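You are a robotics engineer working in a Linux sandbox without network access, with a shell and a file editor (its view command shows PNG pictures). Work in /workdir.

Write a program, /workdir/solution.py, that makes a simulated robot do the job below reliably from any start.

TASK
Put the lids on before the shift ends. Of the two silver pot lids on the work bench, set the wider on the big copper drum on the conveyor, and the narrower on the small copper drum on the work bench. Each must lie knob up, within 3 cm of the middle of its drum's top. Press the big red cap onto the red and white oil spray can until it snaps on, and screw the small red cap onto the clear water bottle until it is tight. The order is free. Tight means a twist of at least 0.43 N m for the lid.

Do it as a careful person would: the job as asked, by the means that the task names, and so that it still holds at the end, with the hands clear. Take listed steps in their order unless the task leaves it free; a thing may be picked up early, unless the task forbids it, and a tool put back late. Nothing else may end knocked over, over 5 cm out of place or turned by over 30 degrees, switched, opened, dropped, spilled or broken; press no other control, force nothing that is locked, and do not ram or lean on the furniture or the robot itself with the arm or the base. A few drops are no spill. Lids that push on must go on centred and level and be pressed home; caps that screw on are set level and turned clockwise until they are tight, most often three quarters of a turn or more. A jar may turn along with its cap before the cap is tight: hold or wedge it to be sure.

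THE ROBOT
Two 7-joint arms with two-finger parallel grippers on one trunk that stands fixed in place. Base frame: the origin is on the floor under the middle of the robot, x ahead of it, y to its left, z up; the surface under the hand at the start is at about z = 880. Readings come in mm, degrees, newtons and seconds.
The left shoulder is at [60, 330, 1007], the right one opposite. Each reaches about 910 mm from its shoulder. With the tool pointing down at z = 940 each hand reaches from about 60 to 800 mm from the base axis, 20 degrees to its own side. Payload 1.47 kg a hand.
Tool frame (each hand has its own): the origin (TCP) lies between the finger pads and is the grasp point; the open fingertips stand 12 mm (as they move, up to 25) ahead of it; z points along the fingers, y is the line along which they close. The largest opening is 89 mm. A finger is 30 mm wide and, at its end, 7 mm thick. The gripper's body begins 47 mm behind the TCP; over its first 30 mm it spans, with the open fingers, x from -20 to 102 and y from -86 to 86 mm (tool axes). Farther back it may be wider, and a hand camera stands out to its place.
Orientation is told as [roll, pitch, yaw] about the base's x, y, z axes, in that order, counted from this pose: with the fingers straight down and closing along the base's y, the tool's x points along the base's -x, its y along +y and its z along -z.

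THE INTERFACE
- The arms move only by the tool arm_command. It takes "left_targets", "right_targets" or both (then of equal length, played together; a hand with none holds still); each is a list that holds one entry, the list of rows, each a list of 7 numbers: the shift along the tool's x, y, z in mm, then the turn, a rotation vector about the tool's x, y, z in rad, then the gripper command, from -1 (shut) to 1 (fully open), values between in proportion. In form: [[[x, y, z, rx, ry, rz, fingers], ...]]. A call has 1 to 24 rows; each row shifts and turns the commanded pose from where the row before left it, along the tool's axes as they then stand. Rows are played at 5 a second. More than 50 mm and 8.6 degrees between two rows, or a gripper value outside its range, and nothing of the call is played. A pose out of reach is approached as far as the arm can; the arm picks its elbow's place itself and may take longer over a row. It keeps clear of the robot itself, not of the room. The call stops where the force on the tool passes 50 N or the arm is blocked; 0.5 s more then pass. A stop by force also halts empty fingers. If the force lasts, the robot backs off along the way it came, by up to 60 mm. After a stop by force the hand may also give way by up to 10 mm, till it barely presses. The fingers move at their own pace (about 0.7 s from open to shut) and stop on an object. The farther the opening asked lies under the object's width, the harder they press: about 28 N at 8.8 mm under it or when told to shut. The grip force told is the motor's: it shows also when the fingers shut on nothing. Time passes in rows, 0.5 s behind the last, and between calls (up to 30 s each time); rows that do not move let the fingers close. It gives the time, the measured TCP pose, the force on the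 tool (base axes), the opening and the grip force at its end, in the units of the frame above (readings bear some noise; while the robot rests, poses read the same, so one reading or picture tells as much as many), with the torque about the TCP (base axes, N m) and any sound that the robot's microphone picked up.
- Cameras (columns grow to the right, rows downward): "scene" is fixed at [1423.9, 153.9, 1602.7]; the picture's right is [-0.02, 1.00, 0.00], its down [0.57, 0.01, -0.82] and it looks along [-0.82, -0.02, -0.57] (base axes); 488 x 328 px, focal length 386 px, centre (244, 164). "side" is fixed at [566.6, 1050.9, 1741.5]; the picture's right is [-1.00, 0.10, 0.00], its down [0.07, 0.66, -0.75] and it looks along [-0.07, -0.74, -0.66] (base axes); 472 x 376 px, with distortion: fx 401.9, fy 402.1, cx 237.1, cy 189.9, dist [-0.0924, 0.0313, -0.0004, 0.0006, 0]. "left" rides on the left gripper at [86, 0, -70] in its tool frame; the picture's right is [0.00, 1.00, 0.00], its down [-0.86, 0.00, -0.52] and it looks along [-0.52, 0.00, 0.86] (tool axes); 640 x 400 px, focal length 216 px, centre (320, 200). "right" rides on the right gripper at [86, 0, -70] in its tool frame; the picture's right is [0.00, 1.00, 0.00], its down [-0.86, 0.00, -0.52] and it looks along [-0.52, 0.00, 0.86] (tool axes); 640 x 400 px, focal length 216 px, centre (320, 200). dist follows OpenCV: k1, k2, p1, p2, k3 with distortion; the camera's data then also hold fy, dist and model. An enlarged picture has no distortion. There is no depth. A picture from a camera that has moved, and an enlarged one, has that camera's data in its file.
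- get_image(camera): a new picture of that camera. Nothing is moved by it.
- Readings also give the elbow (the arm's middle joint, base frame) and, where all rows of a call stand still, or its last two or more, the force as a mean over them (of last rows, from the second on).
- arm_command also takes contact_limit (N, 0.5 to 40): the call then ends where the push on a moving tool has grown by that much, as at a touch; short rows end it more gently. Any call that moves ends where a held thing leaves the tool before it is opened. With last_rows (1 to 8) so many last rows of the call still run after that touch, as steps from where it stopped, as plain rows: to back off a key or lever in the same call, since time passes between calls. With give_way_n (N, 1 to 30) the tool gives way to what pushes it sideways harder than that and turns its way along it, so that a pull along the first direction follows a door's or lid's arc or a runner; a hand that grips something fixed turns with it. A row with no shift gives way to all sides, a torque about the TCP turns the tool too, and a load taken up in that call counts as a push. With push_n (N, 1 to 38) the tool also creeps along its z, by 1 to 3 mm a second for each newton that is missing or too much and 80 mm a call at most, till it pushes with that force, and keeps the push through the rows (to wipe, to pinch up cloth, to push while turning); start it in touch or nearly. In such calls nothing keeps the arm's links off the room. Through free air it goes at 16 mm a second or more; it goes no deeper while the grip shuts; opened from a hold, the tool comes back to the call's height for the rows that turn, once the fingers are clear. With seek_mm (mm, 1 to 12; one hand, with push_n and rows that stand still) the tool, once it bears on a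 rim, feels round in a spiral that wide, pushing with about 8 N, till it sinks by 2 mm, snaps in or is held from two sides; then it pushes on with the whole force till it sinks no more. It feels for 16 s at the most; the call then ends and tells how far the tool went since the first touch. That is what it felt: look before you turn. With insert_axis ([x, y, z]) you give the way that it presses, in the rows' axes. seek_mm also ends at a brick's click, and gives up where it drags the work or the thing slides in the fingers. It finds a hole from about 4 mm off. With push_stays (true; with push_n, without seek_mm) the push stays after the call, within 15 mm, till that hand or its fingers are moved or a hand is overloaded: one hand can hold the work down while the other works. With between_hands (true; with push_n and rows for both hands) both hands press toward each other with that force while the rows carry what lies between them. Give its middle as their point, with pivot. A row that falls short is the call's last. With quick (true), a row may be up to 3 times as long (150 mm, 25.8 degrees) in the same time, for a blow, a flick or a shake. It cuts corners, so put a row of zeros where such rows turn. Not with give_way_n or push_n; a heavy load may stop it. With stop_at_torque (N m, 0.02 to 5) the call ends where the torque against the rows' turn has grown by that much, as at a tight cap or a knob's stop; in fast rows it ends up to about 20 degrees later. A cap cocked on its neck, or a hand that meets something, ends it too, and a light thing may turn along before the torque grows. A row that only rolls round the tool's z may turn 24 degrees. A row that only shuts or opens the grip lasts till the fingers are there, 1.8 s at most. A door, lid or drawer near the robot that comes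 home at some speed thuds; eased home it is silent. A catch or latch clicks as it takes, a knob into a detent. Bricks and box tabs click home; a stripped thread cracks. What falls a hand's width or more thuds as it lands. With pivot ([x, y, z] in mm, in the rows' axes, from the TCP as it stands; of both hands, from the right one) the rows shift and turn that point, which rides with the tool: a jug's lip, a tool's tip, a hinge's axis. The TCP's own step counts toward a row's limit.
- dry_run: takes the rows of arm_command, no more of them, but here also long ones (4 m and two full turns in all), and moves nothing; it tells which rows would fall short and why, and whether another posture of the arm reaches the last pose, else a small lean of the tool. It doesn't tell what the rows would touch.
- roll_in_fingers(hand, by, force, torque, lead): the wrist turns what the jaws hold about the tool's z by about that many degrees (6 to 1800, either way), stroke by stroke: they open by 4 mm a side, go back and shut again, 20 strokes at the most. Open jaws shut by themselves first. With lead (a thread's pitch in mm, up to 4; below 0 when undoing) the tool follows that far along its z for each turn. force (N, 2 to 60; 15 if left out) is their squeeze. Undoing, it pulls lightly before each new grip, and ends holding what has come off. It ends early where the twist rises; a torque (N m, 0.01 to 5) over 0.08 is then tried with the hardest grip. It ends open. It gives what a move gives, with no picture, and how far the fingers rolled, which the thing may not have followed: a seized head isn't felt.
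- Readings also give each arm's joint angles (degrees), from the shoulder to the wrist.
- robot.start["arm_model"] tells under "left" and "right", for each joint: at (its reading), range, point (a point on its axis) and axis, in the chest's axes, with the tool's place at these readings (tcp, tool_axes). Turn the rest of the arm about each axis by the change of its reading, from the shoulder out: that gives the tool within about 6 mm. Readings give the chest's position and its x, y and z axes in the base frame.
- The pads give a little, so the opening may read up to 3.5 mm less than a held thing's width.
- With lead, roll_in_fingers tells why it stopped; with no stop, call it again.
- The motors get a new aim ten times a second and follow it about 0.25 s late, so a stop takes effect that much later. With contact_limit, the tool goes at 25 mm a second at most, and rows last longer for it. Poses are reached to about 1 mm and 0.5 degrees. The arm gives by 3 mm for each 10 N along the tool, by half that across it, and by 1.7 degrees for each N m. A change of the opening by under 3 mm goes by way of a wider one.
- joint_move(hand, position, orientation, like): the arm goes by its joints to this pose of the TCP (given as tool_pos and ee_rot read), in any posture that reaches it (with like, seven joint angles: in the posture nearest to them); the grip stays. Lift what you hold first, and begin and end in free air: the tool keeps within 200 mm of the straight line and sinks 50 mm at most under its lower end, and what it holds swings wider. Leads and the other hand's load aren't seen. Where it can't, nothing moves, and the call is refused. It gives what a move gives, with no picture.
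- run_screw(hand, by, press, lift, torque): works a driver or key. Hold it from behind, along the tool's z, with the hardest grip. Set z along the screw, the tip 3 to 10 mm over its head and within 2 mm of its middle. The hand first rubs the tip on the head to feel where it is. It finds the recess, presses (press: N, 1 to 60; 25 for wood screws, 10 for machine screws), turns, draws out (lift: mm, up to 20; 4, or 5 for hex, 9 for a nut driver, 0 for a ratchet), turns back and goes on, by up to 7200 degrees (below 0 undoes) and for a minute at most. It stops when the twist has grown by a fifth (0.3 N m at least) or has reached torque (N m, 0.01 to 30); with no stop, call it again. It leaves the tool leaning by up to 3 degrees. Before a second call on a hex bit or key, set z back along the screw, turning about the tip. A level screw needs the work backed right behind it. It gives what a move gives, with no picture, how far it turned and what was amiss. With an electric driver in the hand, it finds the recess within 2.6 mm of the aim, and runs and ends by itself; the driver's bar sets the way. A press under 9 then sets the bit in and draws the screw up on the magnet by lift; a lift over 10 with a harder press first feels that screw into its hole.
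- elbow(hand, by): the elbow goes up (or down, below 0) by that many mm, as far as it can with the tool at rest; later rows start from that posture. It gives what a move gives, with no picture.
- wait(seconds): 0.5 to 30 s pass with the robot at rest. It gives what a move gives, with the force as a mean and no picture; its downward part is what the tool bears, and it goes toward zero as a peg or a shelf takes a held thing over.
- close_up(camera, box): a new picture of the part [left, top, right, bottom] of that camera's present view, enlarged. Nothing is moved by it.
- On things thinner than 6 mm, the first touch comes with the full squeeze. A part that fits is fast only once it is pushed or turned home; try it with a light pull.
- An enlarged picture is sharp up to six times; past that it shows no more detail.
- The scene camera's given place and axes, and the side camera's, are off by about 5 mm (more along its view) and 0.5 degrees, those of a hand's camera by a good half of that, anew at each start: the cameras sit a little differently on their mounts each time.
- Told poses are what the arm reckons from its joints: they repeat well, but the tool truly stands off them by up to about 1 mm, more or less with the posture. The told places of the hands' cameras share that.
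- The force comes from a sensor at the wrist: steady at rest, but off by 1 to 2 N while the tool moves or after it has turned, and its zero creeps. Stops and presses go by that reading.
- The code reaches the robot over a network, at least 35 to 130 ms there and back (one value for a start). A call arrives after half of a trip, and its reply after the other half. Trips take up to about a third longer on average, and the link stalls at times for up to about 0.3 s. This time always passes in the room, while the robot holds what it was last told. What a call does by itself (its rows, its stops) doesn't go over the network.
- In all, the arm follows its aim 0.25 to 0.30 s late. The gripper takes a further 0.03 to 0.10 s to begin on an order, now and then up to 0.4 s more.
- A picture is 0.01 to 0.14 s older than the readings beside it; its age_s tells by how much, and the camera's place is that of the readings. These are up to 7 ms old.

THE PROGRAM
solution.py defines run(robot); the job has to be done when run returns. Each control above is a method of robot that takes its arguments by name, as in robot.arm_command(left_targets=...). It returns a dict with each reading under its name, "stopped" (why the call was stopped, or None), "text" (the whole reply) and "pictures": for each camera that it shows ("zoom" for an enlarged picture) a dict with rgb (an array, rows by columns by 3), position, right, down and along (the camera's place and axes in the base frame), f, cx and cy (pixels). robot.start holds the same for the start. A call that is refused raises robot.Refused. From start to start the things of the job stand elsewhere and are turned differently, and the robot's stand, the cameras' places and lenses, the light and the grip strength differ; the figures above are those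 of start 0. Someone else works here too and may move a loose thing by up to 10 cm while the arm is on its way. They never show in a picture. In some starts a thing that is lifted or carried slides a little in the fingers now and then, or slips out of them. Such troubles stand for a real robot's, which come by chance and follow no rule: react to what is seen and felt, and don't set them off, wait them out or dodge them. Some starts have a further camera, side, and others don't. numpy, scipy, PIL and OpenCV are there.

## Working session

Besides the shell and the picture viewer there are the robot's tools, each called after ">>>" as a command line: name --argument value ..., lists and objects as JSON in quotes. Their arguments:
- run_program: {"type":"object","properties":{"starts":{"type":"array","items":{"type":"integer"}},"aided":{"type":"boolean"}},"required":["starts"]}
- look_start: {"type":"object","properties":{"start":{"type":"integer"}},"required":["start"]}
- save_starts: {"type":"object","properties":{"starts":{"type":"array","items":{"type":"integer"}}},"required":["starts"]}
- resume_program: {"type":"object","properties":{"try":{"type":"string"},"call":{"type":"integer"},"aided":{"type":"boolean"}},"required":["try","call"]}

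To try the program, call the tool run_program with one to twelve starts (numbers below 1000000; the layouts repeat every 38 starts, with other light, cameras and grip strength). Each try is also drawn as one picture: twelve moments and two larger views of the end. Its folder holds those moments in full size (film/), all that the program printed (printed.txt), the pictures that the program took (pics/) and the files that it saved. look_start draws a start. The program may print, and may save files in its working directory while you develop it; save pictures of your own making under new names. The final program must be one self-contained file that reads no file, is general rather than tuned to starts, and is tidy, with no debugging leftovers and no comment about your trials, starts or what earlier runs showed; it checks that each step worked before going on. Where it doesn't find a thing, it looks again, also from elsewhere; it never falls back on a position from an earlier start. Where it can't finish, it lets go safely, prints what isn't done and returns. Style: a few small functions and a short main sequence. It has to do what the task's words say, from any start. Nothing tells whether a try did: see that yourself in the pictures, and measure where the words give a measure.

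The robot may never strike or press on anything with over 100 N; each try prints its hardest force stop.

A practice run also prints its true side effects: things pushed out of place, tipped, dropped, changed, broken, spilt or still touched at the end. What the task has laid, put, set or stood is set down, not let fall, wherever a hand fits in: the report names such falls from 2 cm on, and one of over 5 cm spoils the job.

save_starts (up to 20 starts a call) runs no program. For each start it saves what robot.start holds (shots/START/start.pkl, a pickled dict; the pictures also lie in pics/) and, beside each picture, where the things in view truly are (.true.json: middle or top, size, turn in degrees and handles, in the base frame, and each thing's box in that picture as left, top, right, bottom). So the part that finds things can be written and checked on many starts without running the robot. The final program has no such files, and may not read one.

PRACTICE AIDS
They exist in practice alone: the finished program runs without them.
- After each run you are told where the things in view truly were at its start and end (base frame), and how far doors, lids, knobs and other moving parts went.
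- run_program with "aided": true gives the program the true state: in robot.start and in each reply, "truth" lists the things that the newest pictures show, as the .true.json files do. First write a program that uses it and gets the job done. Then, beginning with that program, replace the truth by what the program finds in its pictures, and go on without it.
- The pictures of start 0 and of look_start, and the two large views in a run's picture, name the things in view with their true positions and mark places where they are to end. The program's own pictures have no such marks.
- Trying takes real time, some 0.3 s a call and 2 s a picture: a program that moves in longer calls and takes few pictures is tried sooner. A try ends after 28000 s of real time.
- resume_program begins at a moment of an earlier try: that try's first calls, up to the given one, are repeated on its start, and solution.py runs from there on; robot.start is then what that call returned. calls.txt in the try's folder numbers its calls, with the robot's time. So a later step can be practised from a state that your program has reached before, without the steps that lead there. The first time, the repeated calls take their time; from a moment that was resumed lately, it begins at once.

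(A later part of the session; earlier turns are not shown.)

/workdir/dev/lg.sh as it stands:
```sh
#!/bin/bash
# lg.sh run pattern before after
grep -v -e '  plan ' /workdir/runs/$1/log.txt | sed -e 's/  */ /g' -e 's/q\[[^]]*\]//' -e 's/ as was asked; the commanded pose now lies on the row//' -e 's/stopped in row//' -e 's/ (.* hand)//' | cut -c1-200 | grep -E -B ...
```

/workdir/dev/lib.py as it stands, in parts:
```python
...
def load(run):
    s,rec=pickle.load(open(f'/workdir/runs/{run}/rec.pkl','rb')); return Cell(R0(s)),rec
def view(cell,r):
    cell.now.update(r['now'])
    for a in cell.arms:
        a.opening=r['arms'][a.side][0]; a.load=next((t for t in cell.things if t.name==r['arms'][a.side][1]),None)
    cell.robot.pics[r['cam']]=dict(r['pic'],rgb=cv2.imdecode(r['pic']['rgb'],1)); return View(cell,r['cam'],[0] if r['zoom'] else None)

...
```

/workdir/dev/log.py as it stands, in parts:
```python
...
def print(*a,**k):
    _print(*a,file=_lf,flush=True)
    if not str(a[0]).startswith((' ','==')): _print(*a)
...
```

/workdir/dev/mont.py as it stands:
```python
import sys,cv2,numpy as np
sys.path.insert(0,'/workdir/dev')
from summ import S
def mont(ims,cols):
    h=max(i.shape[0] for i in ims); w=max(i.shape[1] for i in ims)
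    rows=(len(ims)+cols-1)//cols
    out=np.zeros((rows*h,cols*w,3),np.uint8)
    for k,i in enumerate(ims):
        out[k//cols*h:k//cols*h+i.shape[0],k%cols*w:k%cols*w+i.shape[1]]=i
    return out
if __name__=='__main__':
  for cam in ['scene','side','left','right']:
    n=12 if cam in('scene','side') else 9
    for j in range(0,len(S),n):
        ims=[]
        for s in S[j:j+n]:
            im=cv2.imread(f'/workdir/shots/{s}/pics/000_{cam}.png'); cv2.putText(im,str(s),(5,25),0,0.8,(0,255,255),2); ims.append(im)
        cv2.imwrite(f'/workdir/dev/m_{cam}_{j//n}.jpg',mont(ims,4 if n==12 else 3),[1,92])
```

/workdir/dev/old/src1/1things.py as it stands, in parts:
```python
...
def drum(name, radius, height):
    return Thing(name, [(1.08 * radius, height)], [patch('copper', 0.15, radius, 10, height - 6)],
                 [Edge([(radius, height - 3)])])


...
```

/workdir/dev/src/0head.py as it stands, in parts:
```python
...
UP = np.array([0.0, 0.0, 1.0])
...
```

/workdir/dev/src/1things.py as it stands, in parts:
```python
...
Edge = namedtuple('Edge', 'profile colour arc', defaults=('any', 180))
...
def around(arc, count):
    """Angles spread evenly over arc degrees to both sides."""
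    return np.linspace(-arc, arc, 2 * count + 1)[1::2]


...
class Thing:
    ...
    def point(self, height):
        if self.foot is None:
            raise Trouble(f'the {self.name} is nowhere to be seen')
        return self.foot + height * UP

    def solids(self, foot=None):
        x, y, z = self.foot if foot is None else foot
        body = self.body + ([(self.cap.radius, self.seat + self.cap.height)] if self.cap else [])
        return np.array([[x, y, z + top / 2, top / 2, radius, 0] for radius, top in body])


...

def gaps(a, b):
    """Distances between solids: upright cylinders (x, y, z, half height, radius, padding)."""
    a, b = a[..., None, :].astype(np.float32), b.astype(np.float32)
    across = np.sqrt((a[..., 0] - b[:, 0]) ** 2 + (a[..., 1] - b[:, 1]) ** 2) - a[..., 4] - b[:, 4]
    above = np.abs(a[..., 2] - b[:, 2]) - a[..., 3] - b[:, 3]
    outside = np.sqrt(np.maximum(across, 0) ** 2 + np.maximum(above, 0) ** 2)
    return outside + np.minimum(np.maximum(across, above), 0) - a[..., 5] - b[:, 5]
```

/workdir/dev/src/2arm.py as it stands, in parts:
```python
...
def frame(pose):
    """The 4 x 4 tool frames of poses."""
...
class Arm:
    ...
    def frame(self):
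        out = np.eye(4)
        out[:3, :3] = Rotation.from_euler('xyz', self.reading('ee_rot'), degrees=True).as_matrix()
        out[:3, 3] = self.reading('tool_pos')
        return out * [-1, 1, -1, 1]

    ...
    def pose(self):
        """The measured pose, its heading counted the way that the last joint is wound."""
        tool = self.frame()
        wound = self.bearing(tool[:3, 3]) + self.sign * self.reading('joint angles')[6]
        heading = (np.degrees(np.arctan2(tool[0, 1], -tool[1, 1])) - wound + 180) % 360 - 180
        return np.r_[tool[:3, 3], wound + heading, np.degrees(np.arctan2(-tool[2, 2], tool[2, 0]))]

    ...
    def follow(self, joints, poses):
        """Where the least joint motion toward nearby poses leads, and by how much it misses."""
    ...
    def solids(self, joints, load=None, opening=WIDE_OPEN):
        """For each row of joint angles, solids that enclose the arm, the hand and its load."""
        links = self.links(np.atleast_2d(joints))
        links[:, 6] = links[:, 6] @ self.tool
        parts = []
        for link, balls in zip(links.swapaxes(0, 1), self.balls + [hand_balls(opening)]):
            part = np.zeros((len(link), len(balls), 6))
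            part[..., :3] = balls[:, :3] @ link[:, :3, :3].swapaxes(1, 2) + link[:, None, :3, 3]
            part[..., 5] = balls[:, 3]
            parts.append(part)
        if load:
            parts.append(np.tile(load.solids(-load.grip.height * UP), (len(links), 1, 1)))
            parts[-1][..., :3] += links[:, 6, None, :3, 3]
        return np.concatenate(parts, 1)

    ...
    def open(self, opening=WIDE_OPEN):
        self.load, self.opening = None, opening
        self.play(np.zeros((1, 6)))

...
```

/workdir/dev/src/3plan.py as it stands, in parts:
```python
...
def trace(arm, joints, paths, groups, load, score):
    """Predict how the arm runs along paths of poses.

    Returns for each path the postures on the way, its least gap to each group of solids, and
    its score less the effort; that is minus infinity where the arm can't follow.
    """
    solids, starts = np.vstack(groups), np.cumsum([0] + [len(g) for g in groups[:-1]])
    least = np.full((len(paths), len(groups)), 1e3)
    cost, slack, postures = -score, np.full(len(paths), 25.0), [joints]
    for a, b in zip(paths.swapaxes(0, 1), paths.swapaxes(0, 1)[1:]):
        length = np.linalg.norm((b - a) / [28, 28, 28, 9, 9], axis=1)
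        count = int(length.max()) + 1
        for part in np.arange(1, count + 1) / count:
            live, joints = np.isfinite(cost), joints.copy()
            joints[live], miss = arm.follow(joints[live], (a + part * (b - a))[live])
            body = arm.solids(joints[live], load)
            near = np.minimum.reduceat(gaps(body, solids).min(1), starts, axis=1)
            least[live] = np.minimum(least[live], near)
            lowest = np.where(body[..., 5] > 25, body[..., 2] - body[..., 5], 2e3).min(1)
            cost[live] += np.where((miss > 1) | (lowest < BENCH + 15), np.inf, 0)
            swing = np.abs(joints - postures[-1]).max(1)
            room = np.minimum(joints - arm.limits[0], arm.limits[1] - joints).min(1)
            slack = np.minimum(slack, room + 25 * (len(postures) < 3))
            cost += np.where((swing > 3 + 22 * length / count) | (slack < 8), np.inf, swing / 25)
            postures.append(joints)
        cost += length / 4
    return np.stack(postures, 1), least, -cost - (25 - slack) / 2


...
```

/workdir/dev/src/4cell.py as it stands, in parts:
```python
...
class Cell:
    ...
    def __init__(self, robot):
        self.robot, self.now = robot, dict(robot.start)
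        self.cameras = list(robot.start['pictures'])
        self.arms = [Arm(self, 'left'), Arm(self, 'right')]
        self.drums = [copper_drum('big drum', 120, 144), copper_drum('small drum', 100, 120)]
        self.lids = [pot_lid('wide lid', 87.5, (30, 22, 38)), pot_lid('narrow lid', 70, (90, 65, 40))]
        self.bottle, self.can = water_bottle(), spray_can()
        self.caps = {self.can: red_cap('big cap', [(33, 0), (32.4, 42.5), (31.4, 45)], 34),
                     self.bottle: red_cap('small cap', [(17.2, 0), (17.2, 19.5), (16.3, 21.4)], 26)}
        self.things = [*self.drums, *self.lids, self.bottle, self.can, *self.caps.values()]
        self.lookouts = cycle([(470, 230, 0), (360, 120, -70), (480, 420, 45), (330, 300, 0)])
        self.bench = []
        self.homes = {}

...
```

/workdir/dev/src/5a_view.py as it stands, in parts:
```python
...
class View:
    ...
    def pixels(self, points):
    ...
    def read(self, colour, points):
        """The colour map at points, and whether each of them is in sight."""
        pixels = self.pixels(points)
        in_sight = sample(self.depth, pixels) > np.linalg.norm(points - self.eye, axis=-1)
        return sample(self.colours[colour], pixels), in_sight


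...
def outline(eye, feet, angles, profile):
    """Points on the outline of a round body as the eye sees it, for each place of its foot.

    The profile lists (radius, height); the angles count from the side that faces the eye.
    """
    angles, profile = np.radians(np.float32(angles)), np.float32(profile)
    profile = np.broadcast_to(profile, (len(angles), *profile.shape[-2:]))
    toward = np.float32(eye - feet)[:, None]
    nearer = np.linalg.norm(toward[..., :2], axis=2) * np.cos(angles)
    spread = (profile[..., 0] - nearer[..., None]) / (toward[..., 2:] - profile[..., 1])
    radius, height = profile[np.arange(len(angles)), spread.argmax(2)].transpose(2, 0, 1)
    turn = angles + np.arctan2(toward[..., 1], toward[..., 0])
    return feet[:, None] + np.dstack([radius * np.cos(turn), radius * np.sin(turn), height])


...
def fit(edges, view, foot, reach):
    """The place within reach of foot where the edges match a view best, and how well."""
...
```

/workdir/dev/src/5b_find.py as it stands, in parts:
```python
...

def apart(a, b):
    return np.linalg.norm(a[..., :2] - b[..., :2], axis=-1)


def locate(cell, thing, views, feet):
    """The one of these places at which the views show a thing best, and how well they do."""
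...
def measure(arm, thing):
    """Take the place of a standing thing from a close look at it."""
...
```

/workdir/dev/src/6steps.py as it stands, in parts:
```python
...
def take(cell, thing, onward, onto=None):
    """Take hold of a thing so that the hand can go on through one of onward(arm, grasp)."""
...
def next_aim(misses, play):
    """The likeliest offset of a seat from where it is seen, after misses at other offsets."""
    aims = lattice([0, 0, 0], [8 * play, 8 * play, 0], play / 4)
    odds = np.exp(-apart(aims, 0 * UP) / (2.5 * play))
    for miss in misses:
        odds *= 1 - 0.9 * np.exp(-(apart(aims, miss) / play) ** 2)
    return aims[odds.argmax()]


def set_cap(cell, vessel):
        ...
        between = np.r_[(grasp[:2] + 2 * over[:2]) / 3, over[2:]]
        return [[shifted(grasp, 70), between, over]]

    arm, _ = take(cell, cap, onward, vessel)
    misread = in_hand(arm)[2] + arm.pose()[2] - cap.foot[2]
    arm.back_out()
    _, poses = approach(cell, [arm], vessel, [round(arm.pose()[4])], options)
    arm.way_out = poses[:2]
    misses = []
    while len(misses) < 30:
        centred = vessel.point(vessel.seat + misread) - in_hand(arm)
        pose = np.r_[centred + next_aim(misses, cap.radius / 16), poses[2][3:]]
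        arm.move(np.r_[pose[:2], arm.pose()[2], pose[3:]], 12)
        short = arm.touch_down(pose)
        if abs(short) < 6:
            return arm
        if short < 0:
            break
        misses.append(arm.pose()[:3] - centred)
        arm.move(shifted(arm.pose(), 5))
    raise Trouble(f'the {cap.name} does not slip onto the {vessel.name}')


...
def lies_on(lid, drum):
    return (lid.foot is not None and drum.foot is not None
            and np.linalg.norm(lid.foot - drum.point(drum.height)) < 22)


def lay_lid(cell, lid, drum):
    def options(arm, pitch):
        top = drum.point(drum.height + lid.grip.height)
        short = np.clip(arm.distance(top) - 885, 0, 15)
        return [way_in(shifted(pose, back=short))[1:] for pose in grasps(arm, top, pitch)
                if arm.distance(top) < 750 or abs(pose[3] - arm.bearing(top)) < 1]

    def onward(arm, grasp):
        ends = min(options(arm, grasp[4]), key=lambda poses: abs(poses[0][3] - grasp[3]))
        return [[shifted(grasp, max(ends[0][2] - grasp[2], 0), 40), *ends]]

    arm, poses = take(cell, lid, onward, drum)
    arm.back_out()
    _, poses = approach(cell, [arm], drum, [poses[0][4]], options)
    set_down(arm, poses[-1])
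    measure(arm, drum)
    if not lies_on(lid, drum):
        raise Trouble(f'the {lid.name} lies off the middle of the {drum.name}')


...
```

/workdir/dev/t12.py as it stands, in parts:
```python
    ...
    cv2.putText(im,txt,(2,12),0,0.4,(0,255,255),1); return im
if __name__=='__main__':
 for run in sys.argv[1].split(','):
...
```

```bash
cd /workdir/dev && ./lg.sh 017_start88 'measure bottle' 0 62 | grep -v -e 'fit' -e peck| head -44 | cut -c1-110
```

```text
 measure bottle [ 459. -268.4 880. ] err [ 3. -0.4 0. ]
 in hand [-4.5 -2.3 29.3]
 #94 [115] arm r [ 460.4 -274.3 1194.2 -51.6 90.2] F[-0.1 0.1 0. ] Mz0.0 gap 34.1  
 #95 [118] arm r [ 459.7 -273.1 1152.9 -51.8 89.9] F[ 0.3 -0.1 0. ] Mz0.01 gap 34.1  4 
 #96 [120] arm r [ 460. -273.1 1143. -51.8 89.9] F[ 0.1 -0.2 0.3] Mz0.0 gap 34.1  3  8: TOUCH' 
 #97 [120] arm r [ 459.7 -273.2 1148. -51.8 90. ] F[ 0.1 -0.1 -0.3] Mz-0.01 gap 34.1  
 in hand [-4.6 -2.3 25.7]
 #101 [123] arm r [ 460.4 -274.6 1148.3 -51.8 89.9] F[ 0.2 -0.1 -0.3] Mz0.0 gap 34.1  
 #102 [124] arm r [ 460.2 -274.3 1143.4 -51.8 89.9] F[ 0.5 -0.2 0.9] Mz0.0 gap 34.1  3  5: TOUCH' 
 #103 [125] arm r [ 459.7 -274.6 1147.8 -51.8 90. ] F[0.1 0.2 0. ] Mz0.0 gap 34.1  
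 in hand [-4.7 -2.1 26.1]
 #107 [127] arm r [ 459.1 -273.3 1147.9 -51.8 89.9] F[ 0.2 0.1 -0.1] Mz0.0 gap 34.1  
 #108 [129] arm r [ 458.4 -273.1 1143.3 -51.8 89.9] F[-0.3 -0.1 0.8] Mz0.0 gap 34.1  3  5: TOUCH' 
 #109 [130] arm r [ 458.3 -273.1 1147.9 -51.8 90. ] F[ 0.3 -0.2 0.3] Mz-0.01 gap 34.1  
 in hand [-3.5 -2.2 24.3]
 #113 [132] arm r [ 461.2 -271.9 1148.1 -51.8 89.9] F[0.2 0.1 0.2] Mz-0.01 gap 34.1  
 #114 [133] arm r [ 461.2 -271.8 1143.1 -51.8 90.1] F[ 0.1 -0.3 0.4] Mz0.01 gap 34.1  3  5: TOUCH' 
 #115 [134] arm r [ 461. -272.2 1148.1 -51.8 89.9] F[-0.1 -0.1 -0.1] Mz0.0 gap 34.1  
 in hand [-3.6 -2.2 24.2]
 #119 [136] arm r [ 459. -270.6 1148.1 -51.8 89.9] F[-0.1 0.1 -0.1] Mz0.0 gap 34.1  
 #120 [138] arm r [ 459.2 -270.7 1143. -51.8 89.9] F[-0.5 0.2 0.4] Mz0.0 gap 34.1  3  5: TOUCH' 
 #121 [139] arm r [ 458.9 -270.8 1147.7 -51.8 90. ] F[-0.2 0.2 0.1] Mz0.0 gap 34.1  
 in hand [-4.9 -2.3 25.8]
 #125 [141] arm r [ 458.5 -274.9 1148.2 -51.3 90.4] F[-0.1 0. -0.3] Mz0.0 gap 34.1  
 #126 [142] arm r [ 459.7 -275.1 1143. -51.3 90.4] F[ 0. -0.2 0.5] Mz0.01 gap 34.1  3  5: TOUCH' 
 #127 [143] arm r [ 459.1 -275.1 1147.7 -51.3 90.4] F[ 0.1 0. -0.3] Mz0.01 gap 34.1  
 in hand [-4.3 -2.2 25.7]
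 #131 [145] arm r [ 462.1 -274. 1147.7 -52.1 89.8] F[ 0. -0.1 0.1] Mz0.0 gap 34.1  
 #132 [147] arm r [ 462. -274.6 1143.3 -52.1 89.8] F[ 0.1 -0.4 0.3] Mz0.01 gap 34.1  3  5: TOUCH' 
 #133 [148] arm r [ 461.7 -274.2 1147.7 -52. 89.5] F[-0.2 -0.1 -0.3] Mz0.0 gap 34.1  
 in hand [-4.4 -1.9 25.9]
 #137 [150] arm r [ 457.9 -274.1 1147.4 -51.5 90.2] F[-0.2 -0.3 -0.2] Mz0.0 gap 34.1  
 #138 [152] arm r [ 458.3 -274.2 1143.1 -51.6 90.2] F[ 0. -0.3 0.7] Mz0.0 gap 34.1  3  5: TOUCH' 
 #139 [152] arm r [ 457.8 -274.4 1147.7 -51.6 90.2] F[-0.1 -0.1 0.1] Mz0.0 gap 34.1  
 in hand [-4.5 -2.3 25.7]
 #143 [154] arm r [ 458.2 -271. 1148.6 -51.6 90. ] F[-0.3 0. 0. ] Mz0.0 gap 34.1  
 #144 [156] arm r [ 458.4 -271.9 1143.1 -51.6 90.3] F[-0.1 -0.2 0.5] Mz0.0 gap 34.1  3  5: TOUCH' 
 #145 [157] arm r [ 458.2 -271.9 1147.6 -51.6 90.3] F[-0.2 0.3 0.1] Mz-0.01 gap 34.1  
 in hand [-3.3 -2.1 23.8]
 #149 [159] arm r [ 460.5 -269.2 1147.9 -51.6 89.8] F[-0.1 -0.1 -0.1] Mz0.0 gap 34.1  
 #150 [160] arm r [ 460.5 -269.6 1146.6 -51.6 89.9] F[0.1 0.1 0.1] Mz0.0 gap 34.1  3  3: TOUCH' 
 #151 [161] arm r [ 460.5 -269.4 1151.8 -52. 89.8] F[0.1 0.1 0. ] Mz0.0 gap 34.1  
--
 measure bottle [ 459.3 -267.2 880. ] err [3.3 0.8 0. ]
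```

```bash
cd /workdir/dev && cat t12.py | head -20; cat > ov2.py <<'E'
# ov2.py cols height run:i,i ...   overlay of recorded fits
from lib import *
def draw(v,edges,foot,H):
    im=v.picture['rgb'][...,::-1]; sc=H/im.shape[0]; im=cv2.resize(im,None,fx=sc,fy=sc,interpolation=cv2.INTER_AREA)
    for e in edges:
        for p in v.pixels(outline(v.eye,np.float32([foot]),around(e.arc,36),e.profile))[0]: cv2.circle(im,tuple(((p+.5)*sc*16-8).astype(int).tolist()),16,(0,255,0),-1,16,4)
    return im
if __name__=='__main__':
  ims=[]
  for a in sys.argv[3:]:
    run,I=a.split(':'); c,rec=load(run)
    for i in map(int,I.split(',')):
        r=rec[i]; v=view(c,r); t=next(t for t in c.things if r['tag'].endswith(t.name))
        f,s=fit(t.edges,v,r['fit'][0],[r['fit'][1]]*2+[14]); im=draw(v,t.edges,f,int(sys.argv[2])); cv2.putText(im,f'{run[9:]}@{i} {s:.2f}',(3,14),0,.5,(0,255,255),1); ims.append(im); print(i,v.size,f-r['fit'][2])
  cv2.imwrite('v.jpg',mont(ims,int(sys.argv[1])),[1,92])
E
OMP_NUM_THREADS=1 python3 ov2.py 3 380 017_start88:37,43,45 017_start83:43,71,95
```

```text
from lib import *
ims=[]
def draw(v,edges,f,txt,size=330):
    px=np.vstack([v.pixels(outline(v.eye,f[None],around(e.arc,48),e.profile))[0] for e in edges]); c=(px.min(0)+px.max(0))/2; k=size/(1.2*np.ptp(px,axis=0).max())
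    M=np.float32([[k,0,size/2-k*c[0]],[0,k,size/2-k*c[1]]]); im=cv2.warpAffine(v.picture['rgb'][...,::-1].copy(),M,(size,size),flags=cv2.INTER_CUBIC)
    for p in (px-c)*k+size/2: cv2.circle(im,tuple(int(a) for a in np.round(p*16)),12,(0,255,0),-1,cv2.LINE_AA,4)
    cv2.putText(im,txt,(2,12),0,0.4,(0,255,255),1); return im
if __name__=='__main__':
 for run in sys.argv[1].split(','):
    cell,rec=load(run); by={t.name:t for t in cell.things}
    for i,r in enumerate(rec):
        if not r['zoom'] or not eval(sys.argv[2],dict(r,i=i)): continue
        kind,name=r['tag'].split(' ',1); T=truths(r['truth']); v=view(cell,r); t=by[name]
        cap={'bottle':'small cap','spray can':'big cap'}.get(name)
        if cap and cap not in r['feet']: t=by[cap]; T.setdefault(cap,T[name]+UP*(225 if name=='bottle' else 130))
        if t.name not in T: continue
        t0=time.time(); f,sc=fit(t.edges,v,T[t.name]+[3,-2,0],[12,12,12] if kind=='held' else [22,22,0]); R=cell.arms[r['cam']=='right'].frame()[:3,:3]
        f3,sc3=fit(t.edges,v,f,[6,6,10])
        print(run,i,r['cam'],kind,t.name,(f-T[t.name])@R,round(sc,2),'3D',(f3-T[t.name])@R,round(sc3,2),round(time.time()-t0,2))
        ims.append(draw(v,t.edges,f3,f'{run[4:]} {i} {sc:.2f}'))
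37 [640 400] [0. 0. 0.]
43 [640 400] [0. 0. 0.]
45 [640 400] [0. 0. 0.]
43 [640 400] [0. 0. 0.]
71 [640 400] [0. 0. 0.]
95 [640 400] [0. 0. 0.]
```

View /workdir/dev/v.jpg

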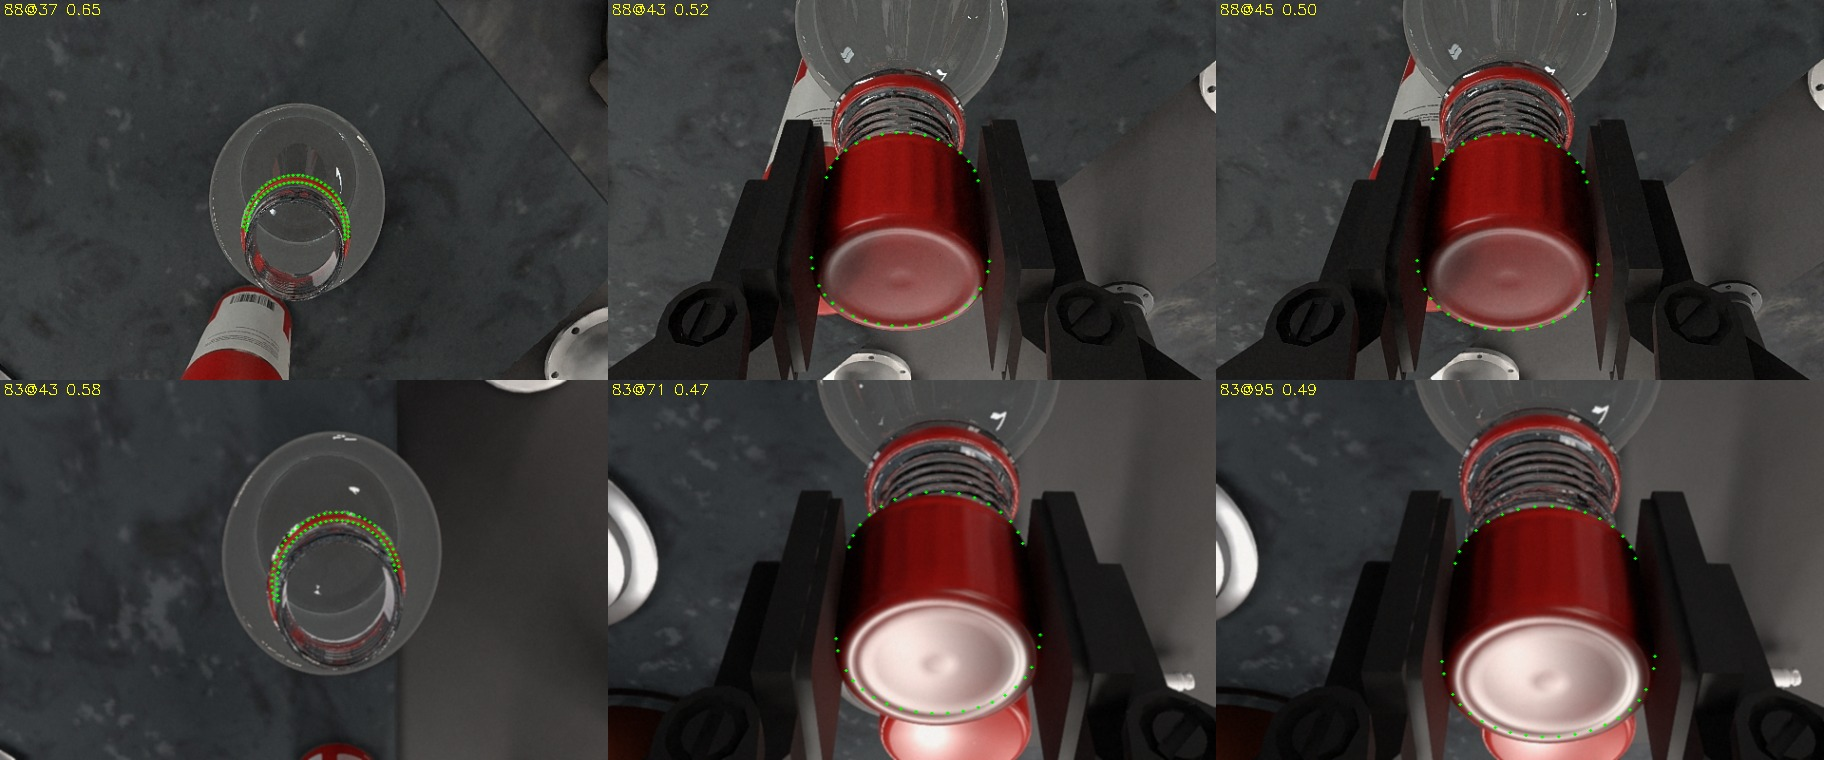

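```bash
cd /workdir/dev && cat > t24.py <<'E'
from lib import *
import re
for run in sys.argv[1].split(','):
    c,rec=load(run); L=open(f'/workdir/runs/{run}/log.txt').read().splitlines(); zc=None; P=[]
    for l in L:
        if (m:=re.search(r'arm \w \[([^\]]*)\].*gap 3[34].*\] 3 stopped',l)):
            p=np.array(m[1].split(),float); zc=p[2]
            if zc<1139 and P:
                R=frame(np.r_[p[:4],90])[:3,:3]; P=np.array(P); E=(p[:3]-P[:,:3])@R
                print(run,'pitch',round(p[4]),'hit-pred x',np.round(E[:9,0],1),'y',np.round(E[:9,1],1),'sc',P[:,3:].min(0)); P=[]; zc=None
        if 'Looking' in l: P=[]; zc=None
        if zc and (m:=re.search(r'fit @(\d+) (\w+) held small',l)):
            r=rec[int(m[1])]; v=view(c,r); tcp=np.array(r['now'][m[2]+'_tool_pos'])
            a,s1=fit([Edge([(17.2,0)],'red',55)],v,np.r_[r['fit'][2][:2],1123+tcp[2]-zc],[9,9,0])
            b,s2=fit([e._replace(arc=60) for e in c.bottle.edges],v,r['feet']['bottle'],[9,9,0])
            P.append(np.r_[tcp+(b-a)*[1,1,0],s1,s2])
E
OMP_NUM_THREADS=1 python3 t24.py 016_start76,016_start77,016_start78,016_start79,017_start83,017_start85,017_start88,017_start89
```

```text
016_start76 pitch 90 hit-pred x [-0.   0.   0.1  0.3  0.1] y [0.2 0.4 0.6 0.5 0.3] sc [0.66 0.44]
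016_start77 pitch 90 hit-pred x [-1.7 -1.4 -1.5 -1.8 -1.5 -1.2 -1.6] y [0.2 0.3 0.  0.2 0.  0.2 0.1] sc [0.65 0.5 ]
016_start78 pitch 90 hit-pred x [-0.7] y [-0.7] sc [0.62 0.47]
016_start79 pitch 72 hit-pred x [ 5.5  0.3 -0.3  0.3 -0.2] y [0.9 0.6 0.7 0.7 1. ] sc [0.56 0.6 ]
017_start83 pitch 90 hit-pred x [-1.7 -1.7 -1.7 -1.8 -1.7 -2.5 -1.6 -1.7 -2. ] y [0.7 0.5 0.5 0.7 0.5 0.9 0.5 0.4 0.6] sc [0.58 0.47]
017_start85 pitch 90 hit-pred x [-2. -2. -2.] y [0.4 0.6 0.6] sc [0.63 0.52]
017_start89 pitch 90 hit-pred x [-0.8] y [0.1] sc [0.61 0.44]
```

```bash
cd /workdir/dev && cat > t25.py <<'E'
import sys,glob,re,numpy as np,collections
np.set_printoptions(precision=1,suppress=True)
rows=[]
for d in sorted(sum([glob.glob(f'/workdir/runs/{p}*/') for p in sys.argv[1].split(',')],[])):
    L=open(d+'log.txt').read().splitlines(); pitch=90
    for l,nx in zip(L,L[1:]):
        if m:=re.search(r'arm \w \[([^\]]*)\]',l): pitch=float(m[1].split()[4])
        if (m:=re.search(r'fit @(\d+) (\w+) (.*) score ([\d.]+) raw err \[([^\]]*)',l)) and pitch>85:
            tag=m[3]+(' on' if 'cap' in m[3] and ('bottle' in nx or 'can' in nx) else '')
            rows.append((d+m[2],tag,np.array(m[5].split(),float)))
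G=collections.defaultdict(list)
for a,b,e in rows: G[a,b].append(e)
A=sorted({a for a,b in G}); B=sorted({b for a,b in G}); M=np.zeros((len(G)+1,len(A)+len(B))); Y=np.zeros((len(G)+1,3)); M[-1,:len(A)]=1
for i,((a,b),v) in enumerate(G.items()): M[i,A.index(a)]=M[i,len(A)+B.index(b)]=1; Y[i]=np.median(v,0)
X=np.linalg.lstsq(M,Y,rcond=None)[0]; R=Y-M@X
for j,b in enumerate(B): print(b,X[len(A)+j],'res sd',R[M[:,len(A)+j]==1].std(0))
print('cam sd',X[:len(A)].std(0))
E
python3 t25.py 016,017
```

```text
held big cap [-1.8  0.   2.7] res sd [0.4 0.3 0.5]
held small cap [-1.   0.3  1.5] res sd [0.7 0.3 0.9]
measure big cap [-1.5 -0.2  4. ] res sd [0.6 0.4 0.4]
measure big cap on [-0.6  0.   3.2] res sd [0.7 0.4 0.4]
measure bottle [0.4 0.3 0.7] res sd [0.3 0.4 4.2]
measure narrow lid [ 0.2 -0.4 -1.9] res sd [0.3 0.3 0.2]
measure small cap [-0.3  0.4  2. ] res sd [0.6 0.3 1. ]
measure small cap on [0.2 0.3 1.2] res sd [0.9 0.5 1.2]
measure small drum [ 2.1 -0.4 -1.5] res sd [0.4 0.3 0.3]
measure spray can [-1.1 -0.1  6.1] res sd [0.5 0.4 1.5]
cam sd [2.6 1.8 2.6]
```

```bash
cd /workdir/dev && python3 - <<'E'
def sub(p,*pairs):
    s=open(p).read()
    for a,b in pairs:
        assert a in s,(p,a); s=s.replace(a,b)
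    open(p,'w').write(s)
open('ed.py','w').write('''def sub(p,*pairs):
    s=open(p).read()
    for a,b in pairs:
        assert a in s,(p,a); s=s.replace(a,b)
    open(p,'w').write(s)
def cut(p,a,b,new):
    s=open(p).read(); i=s.index(a); j=s.index(b,i) if b else len(s); open(p,'w').write(s[:i]+new+s[j:])
''')
sub('src/5a_view.py',("spread = (profile[..., 0] - nearer[..., None]) / (toward[..., 2:] - profile[..., 1])","spread = np.arctan2(profile[..., 0] - nearer[..., None], toward[..., 2:] - profile[..., 1])"))
sub('src/4cell.py',("[(33, 0), (32.4, 42.5), (31.4, 45)]","[(32.4, 0), (31.8, 42), (30.8, 44.3)]"),("[(17.2, 0), (17.2, 19.5), (16.3, 21.4)]","[(17, 0), (17, 19.2), (16, 21.1)]"))
sub('src/6steps.py',("odds = np.exp(-apart(aims, 0 * UP) / (2.5 * play))","odds = np.exp(-np.linalg.norm(aims * [0.6, 1, 0], axis=1) / play)"),
('"""The likeliest offset of a seat from where it is seen, after misses at other offsets."""','"""The likeliest offset (ahead, aside) of a seat from where it is seen, after some misses."""'),
("    misses = []\n","    axes, misses = frame(np.r_[poses[2][:4], 90])[:3, :3], []\n"),
("centred + next_aim(misses, cap.radius / 16)","centred + axes @ next_aim(misses, cap.radius / 26)"),
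("misses.append(arm.pose()[:3] - centred)","misses.append((arm.pose()[:3] - centred) @ axes)"),
("""    return (lid.foot is not None and drum.foot is not None
            and np.linalg.norm(lid.foot - drum.point(drum.height)) < 22)""","""    return drum.closed and np.linalg.norm(lid.foot - drum.point(drum.height)) < 22"""),
("""    arm, poses = take(cell, lid, onward, drum)
""","""    drum.closed = False
    arm, poses = take(cell, lid, onward, drum)
"""),
("""    measure(arm, drum)
""","""    drum.closed = True
    measure(arm, drum)
"""))
sub('src/3plan.py',("""            swing = np.abs""","""            if load:
                cost += 3 * (apart(poses[:, None], solids) < load.radius + solids[:, 4]).any(1)
            swing = np.abs"""),
("""            live, joints = np.isfinite(cost), joints.copy()
            joints[live], miss = arm.follow(joints[live], (a + part * (b - a))[live])""","""            live, joints, poses = np.isfinite(cost), joints.copy(), a + part * (b - a)
            joints[live], miss = arm.follow(joints[live], poses[live])"""),
("    its score less the effort; that is minus infinity where the arm can't follow.","    its new score: less for effort and for carrying a load over things, and minus infinity\n    where the arm can't follow."))
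A='''def apart(a, b):
    return np.linalg.norm(a[..., :2] - b[..., :2], axis=-1)


'''
sub('src/5b_find.py',(A,''))
sub('src/1things.py',("def gaps(",A.replace("b):\n",'b):\n    """Level distances between points."""\n')+"def gaps("))
E
./build.sh dev
```

```text
1098 ../solution.py
```

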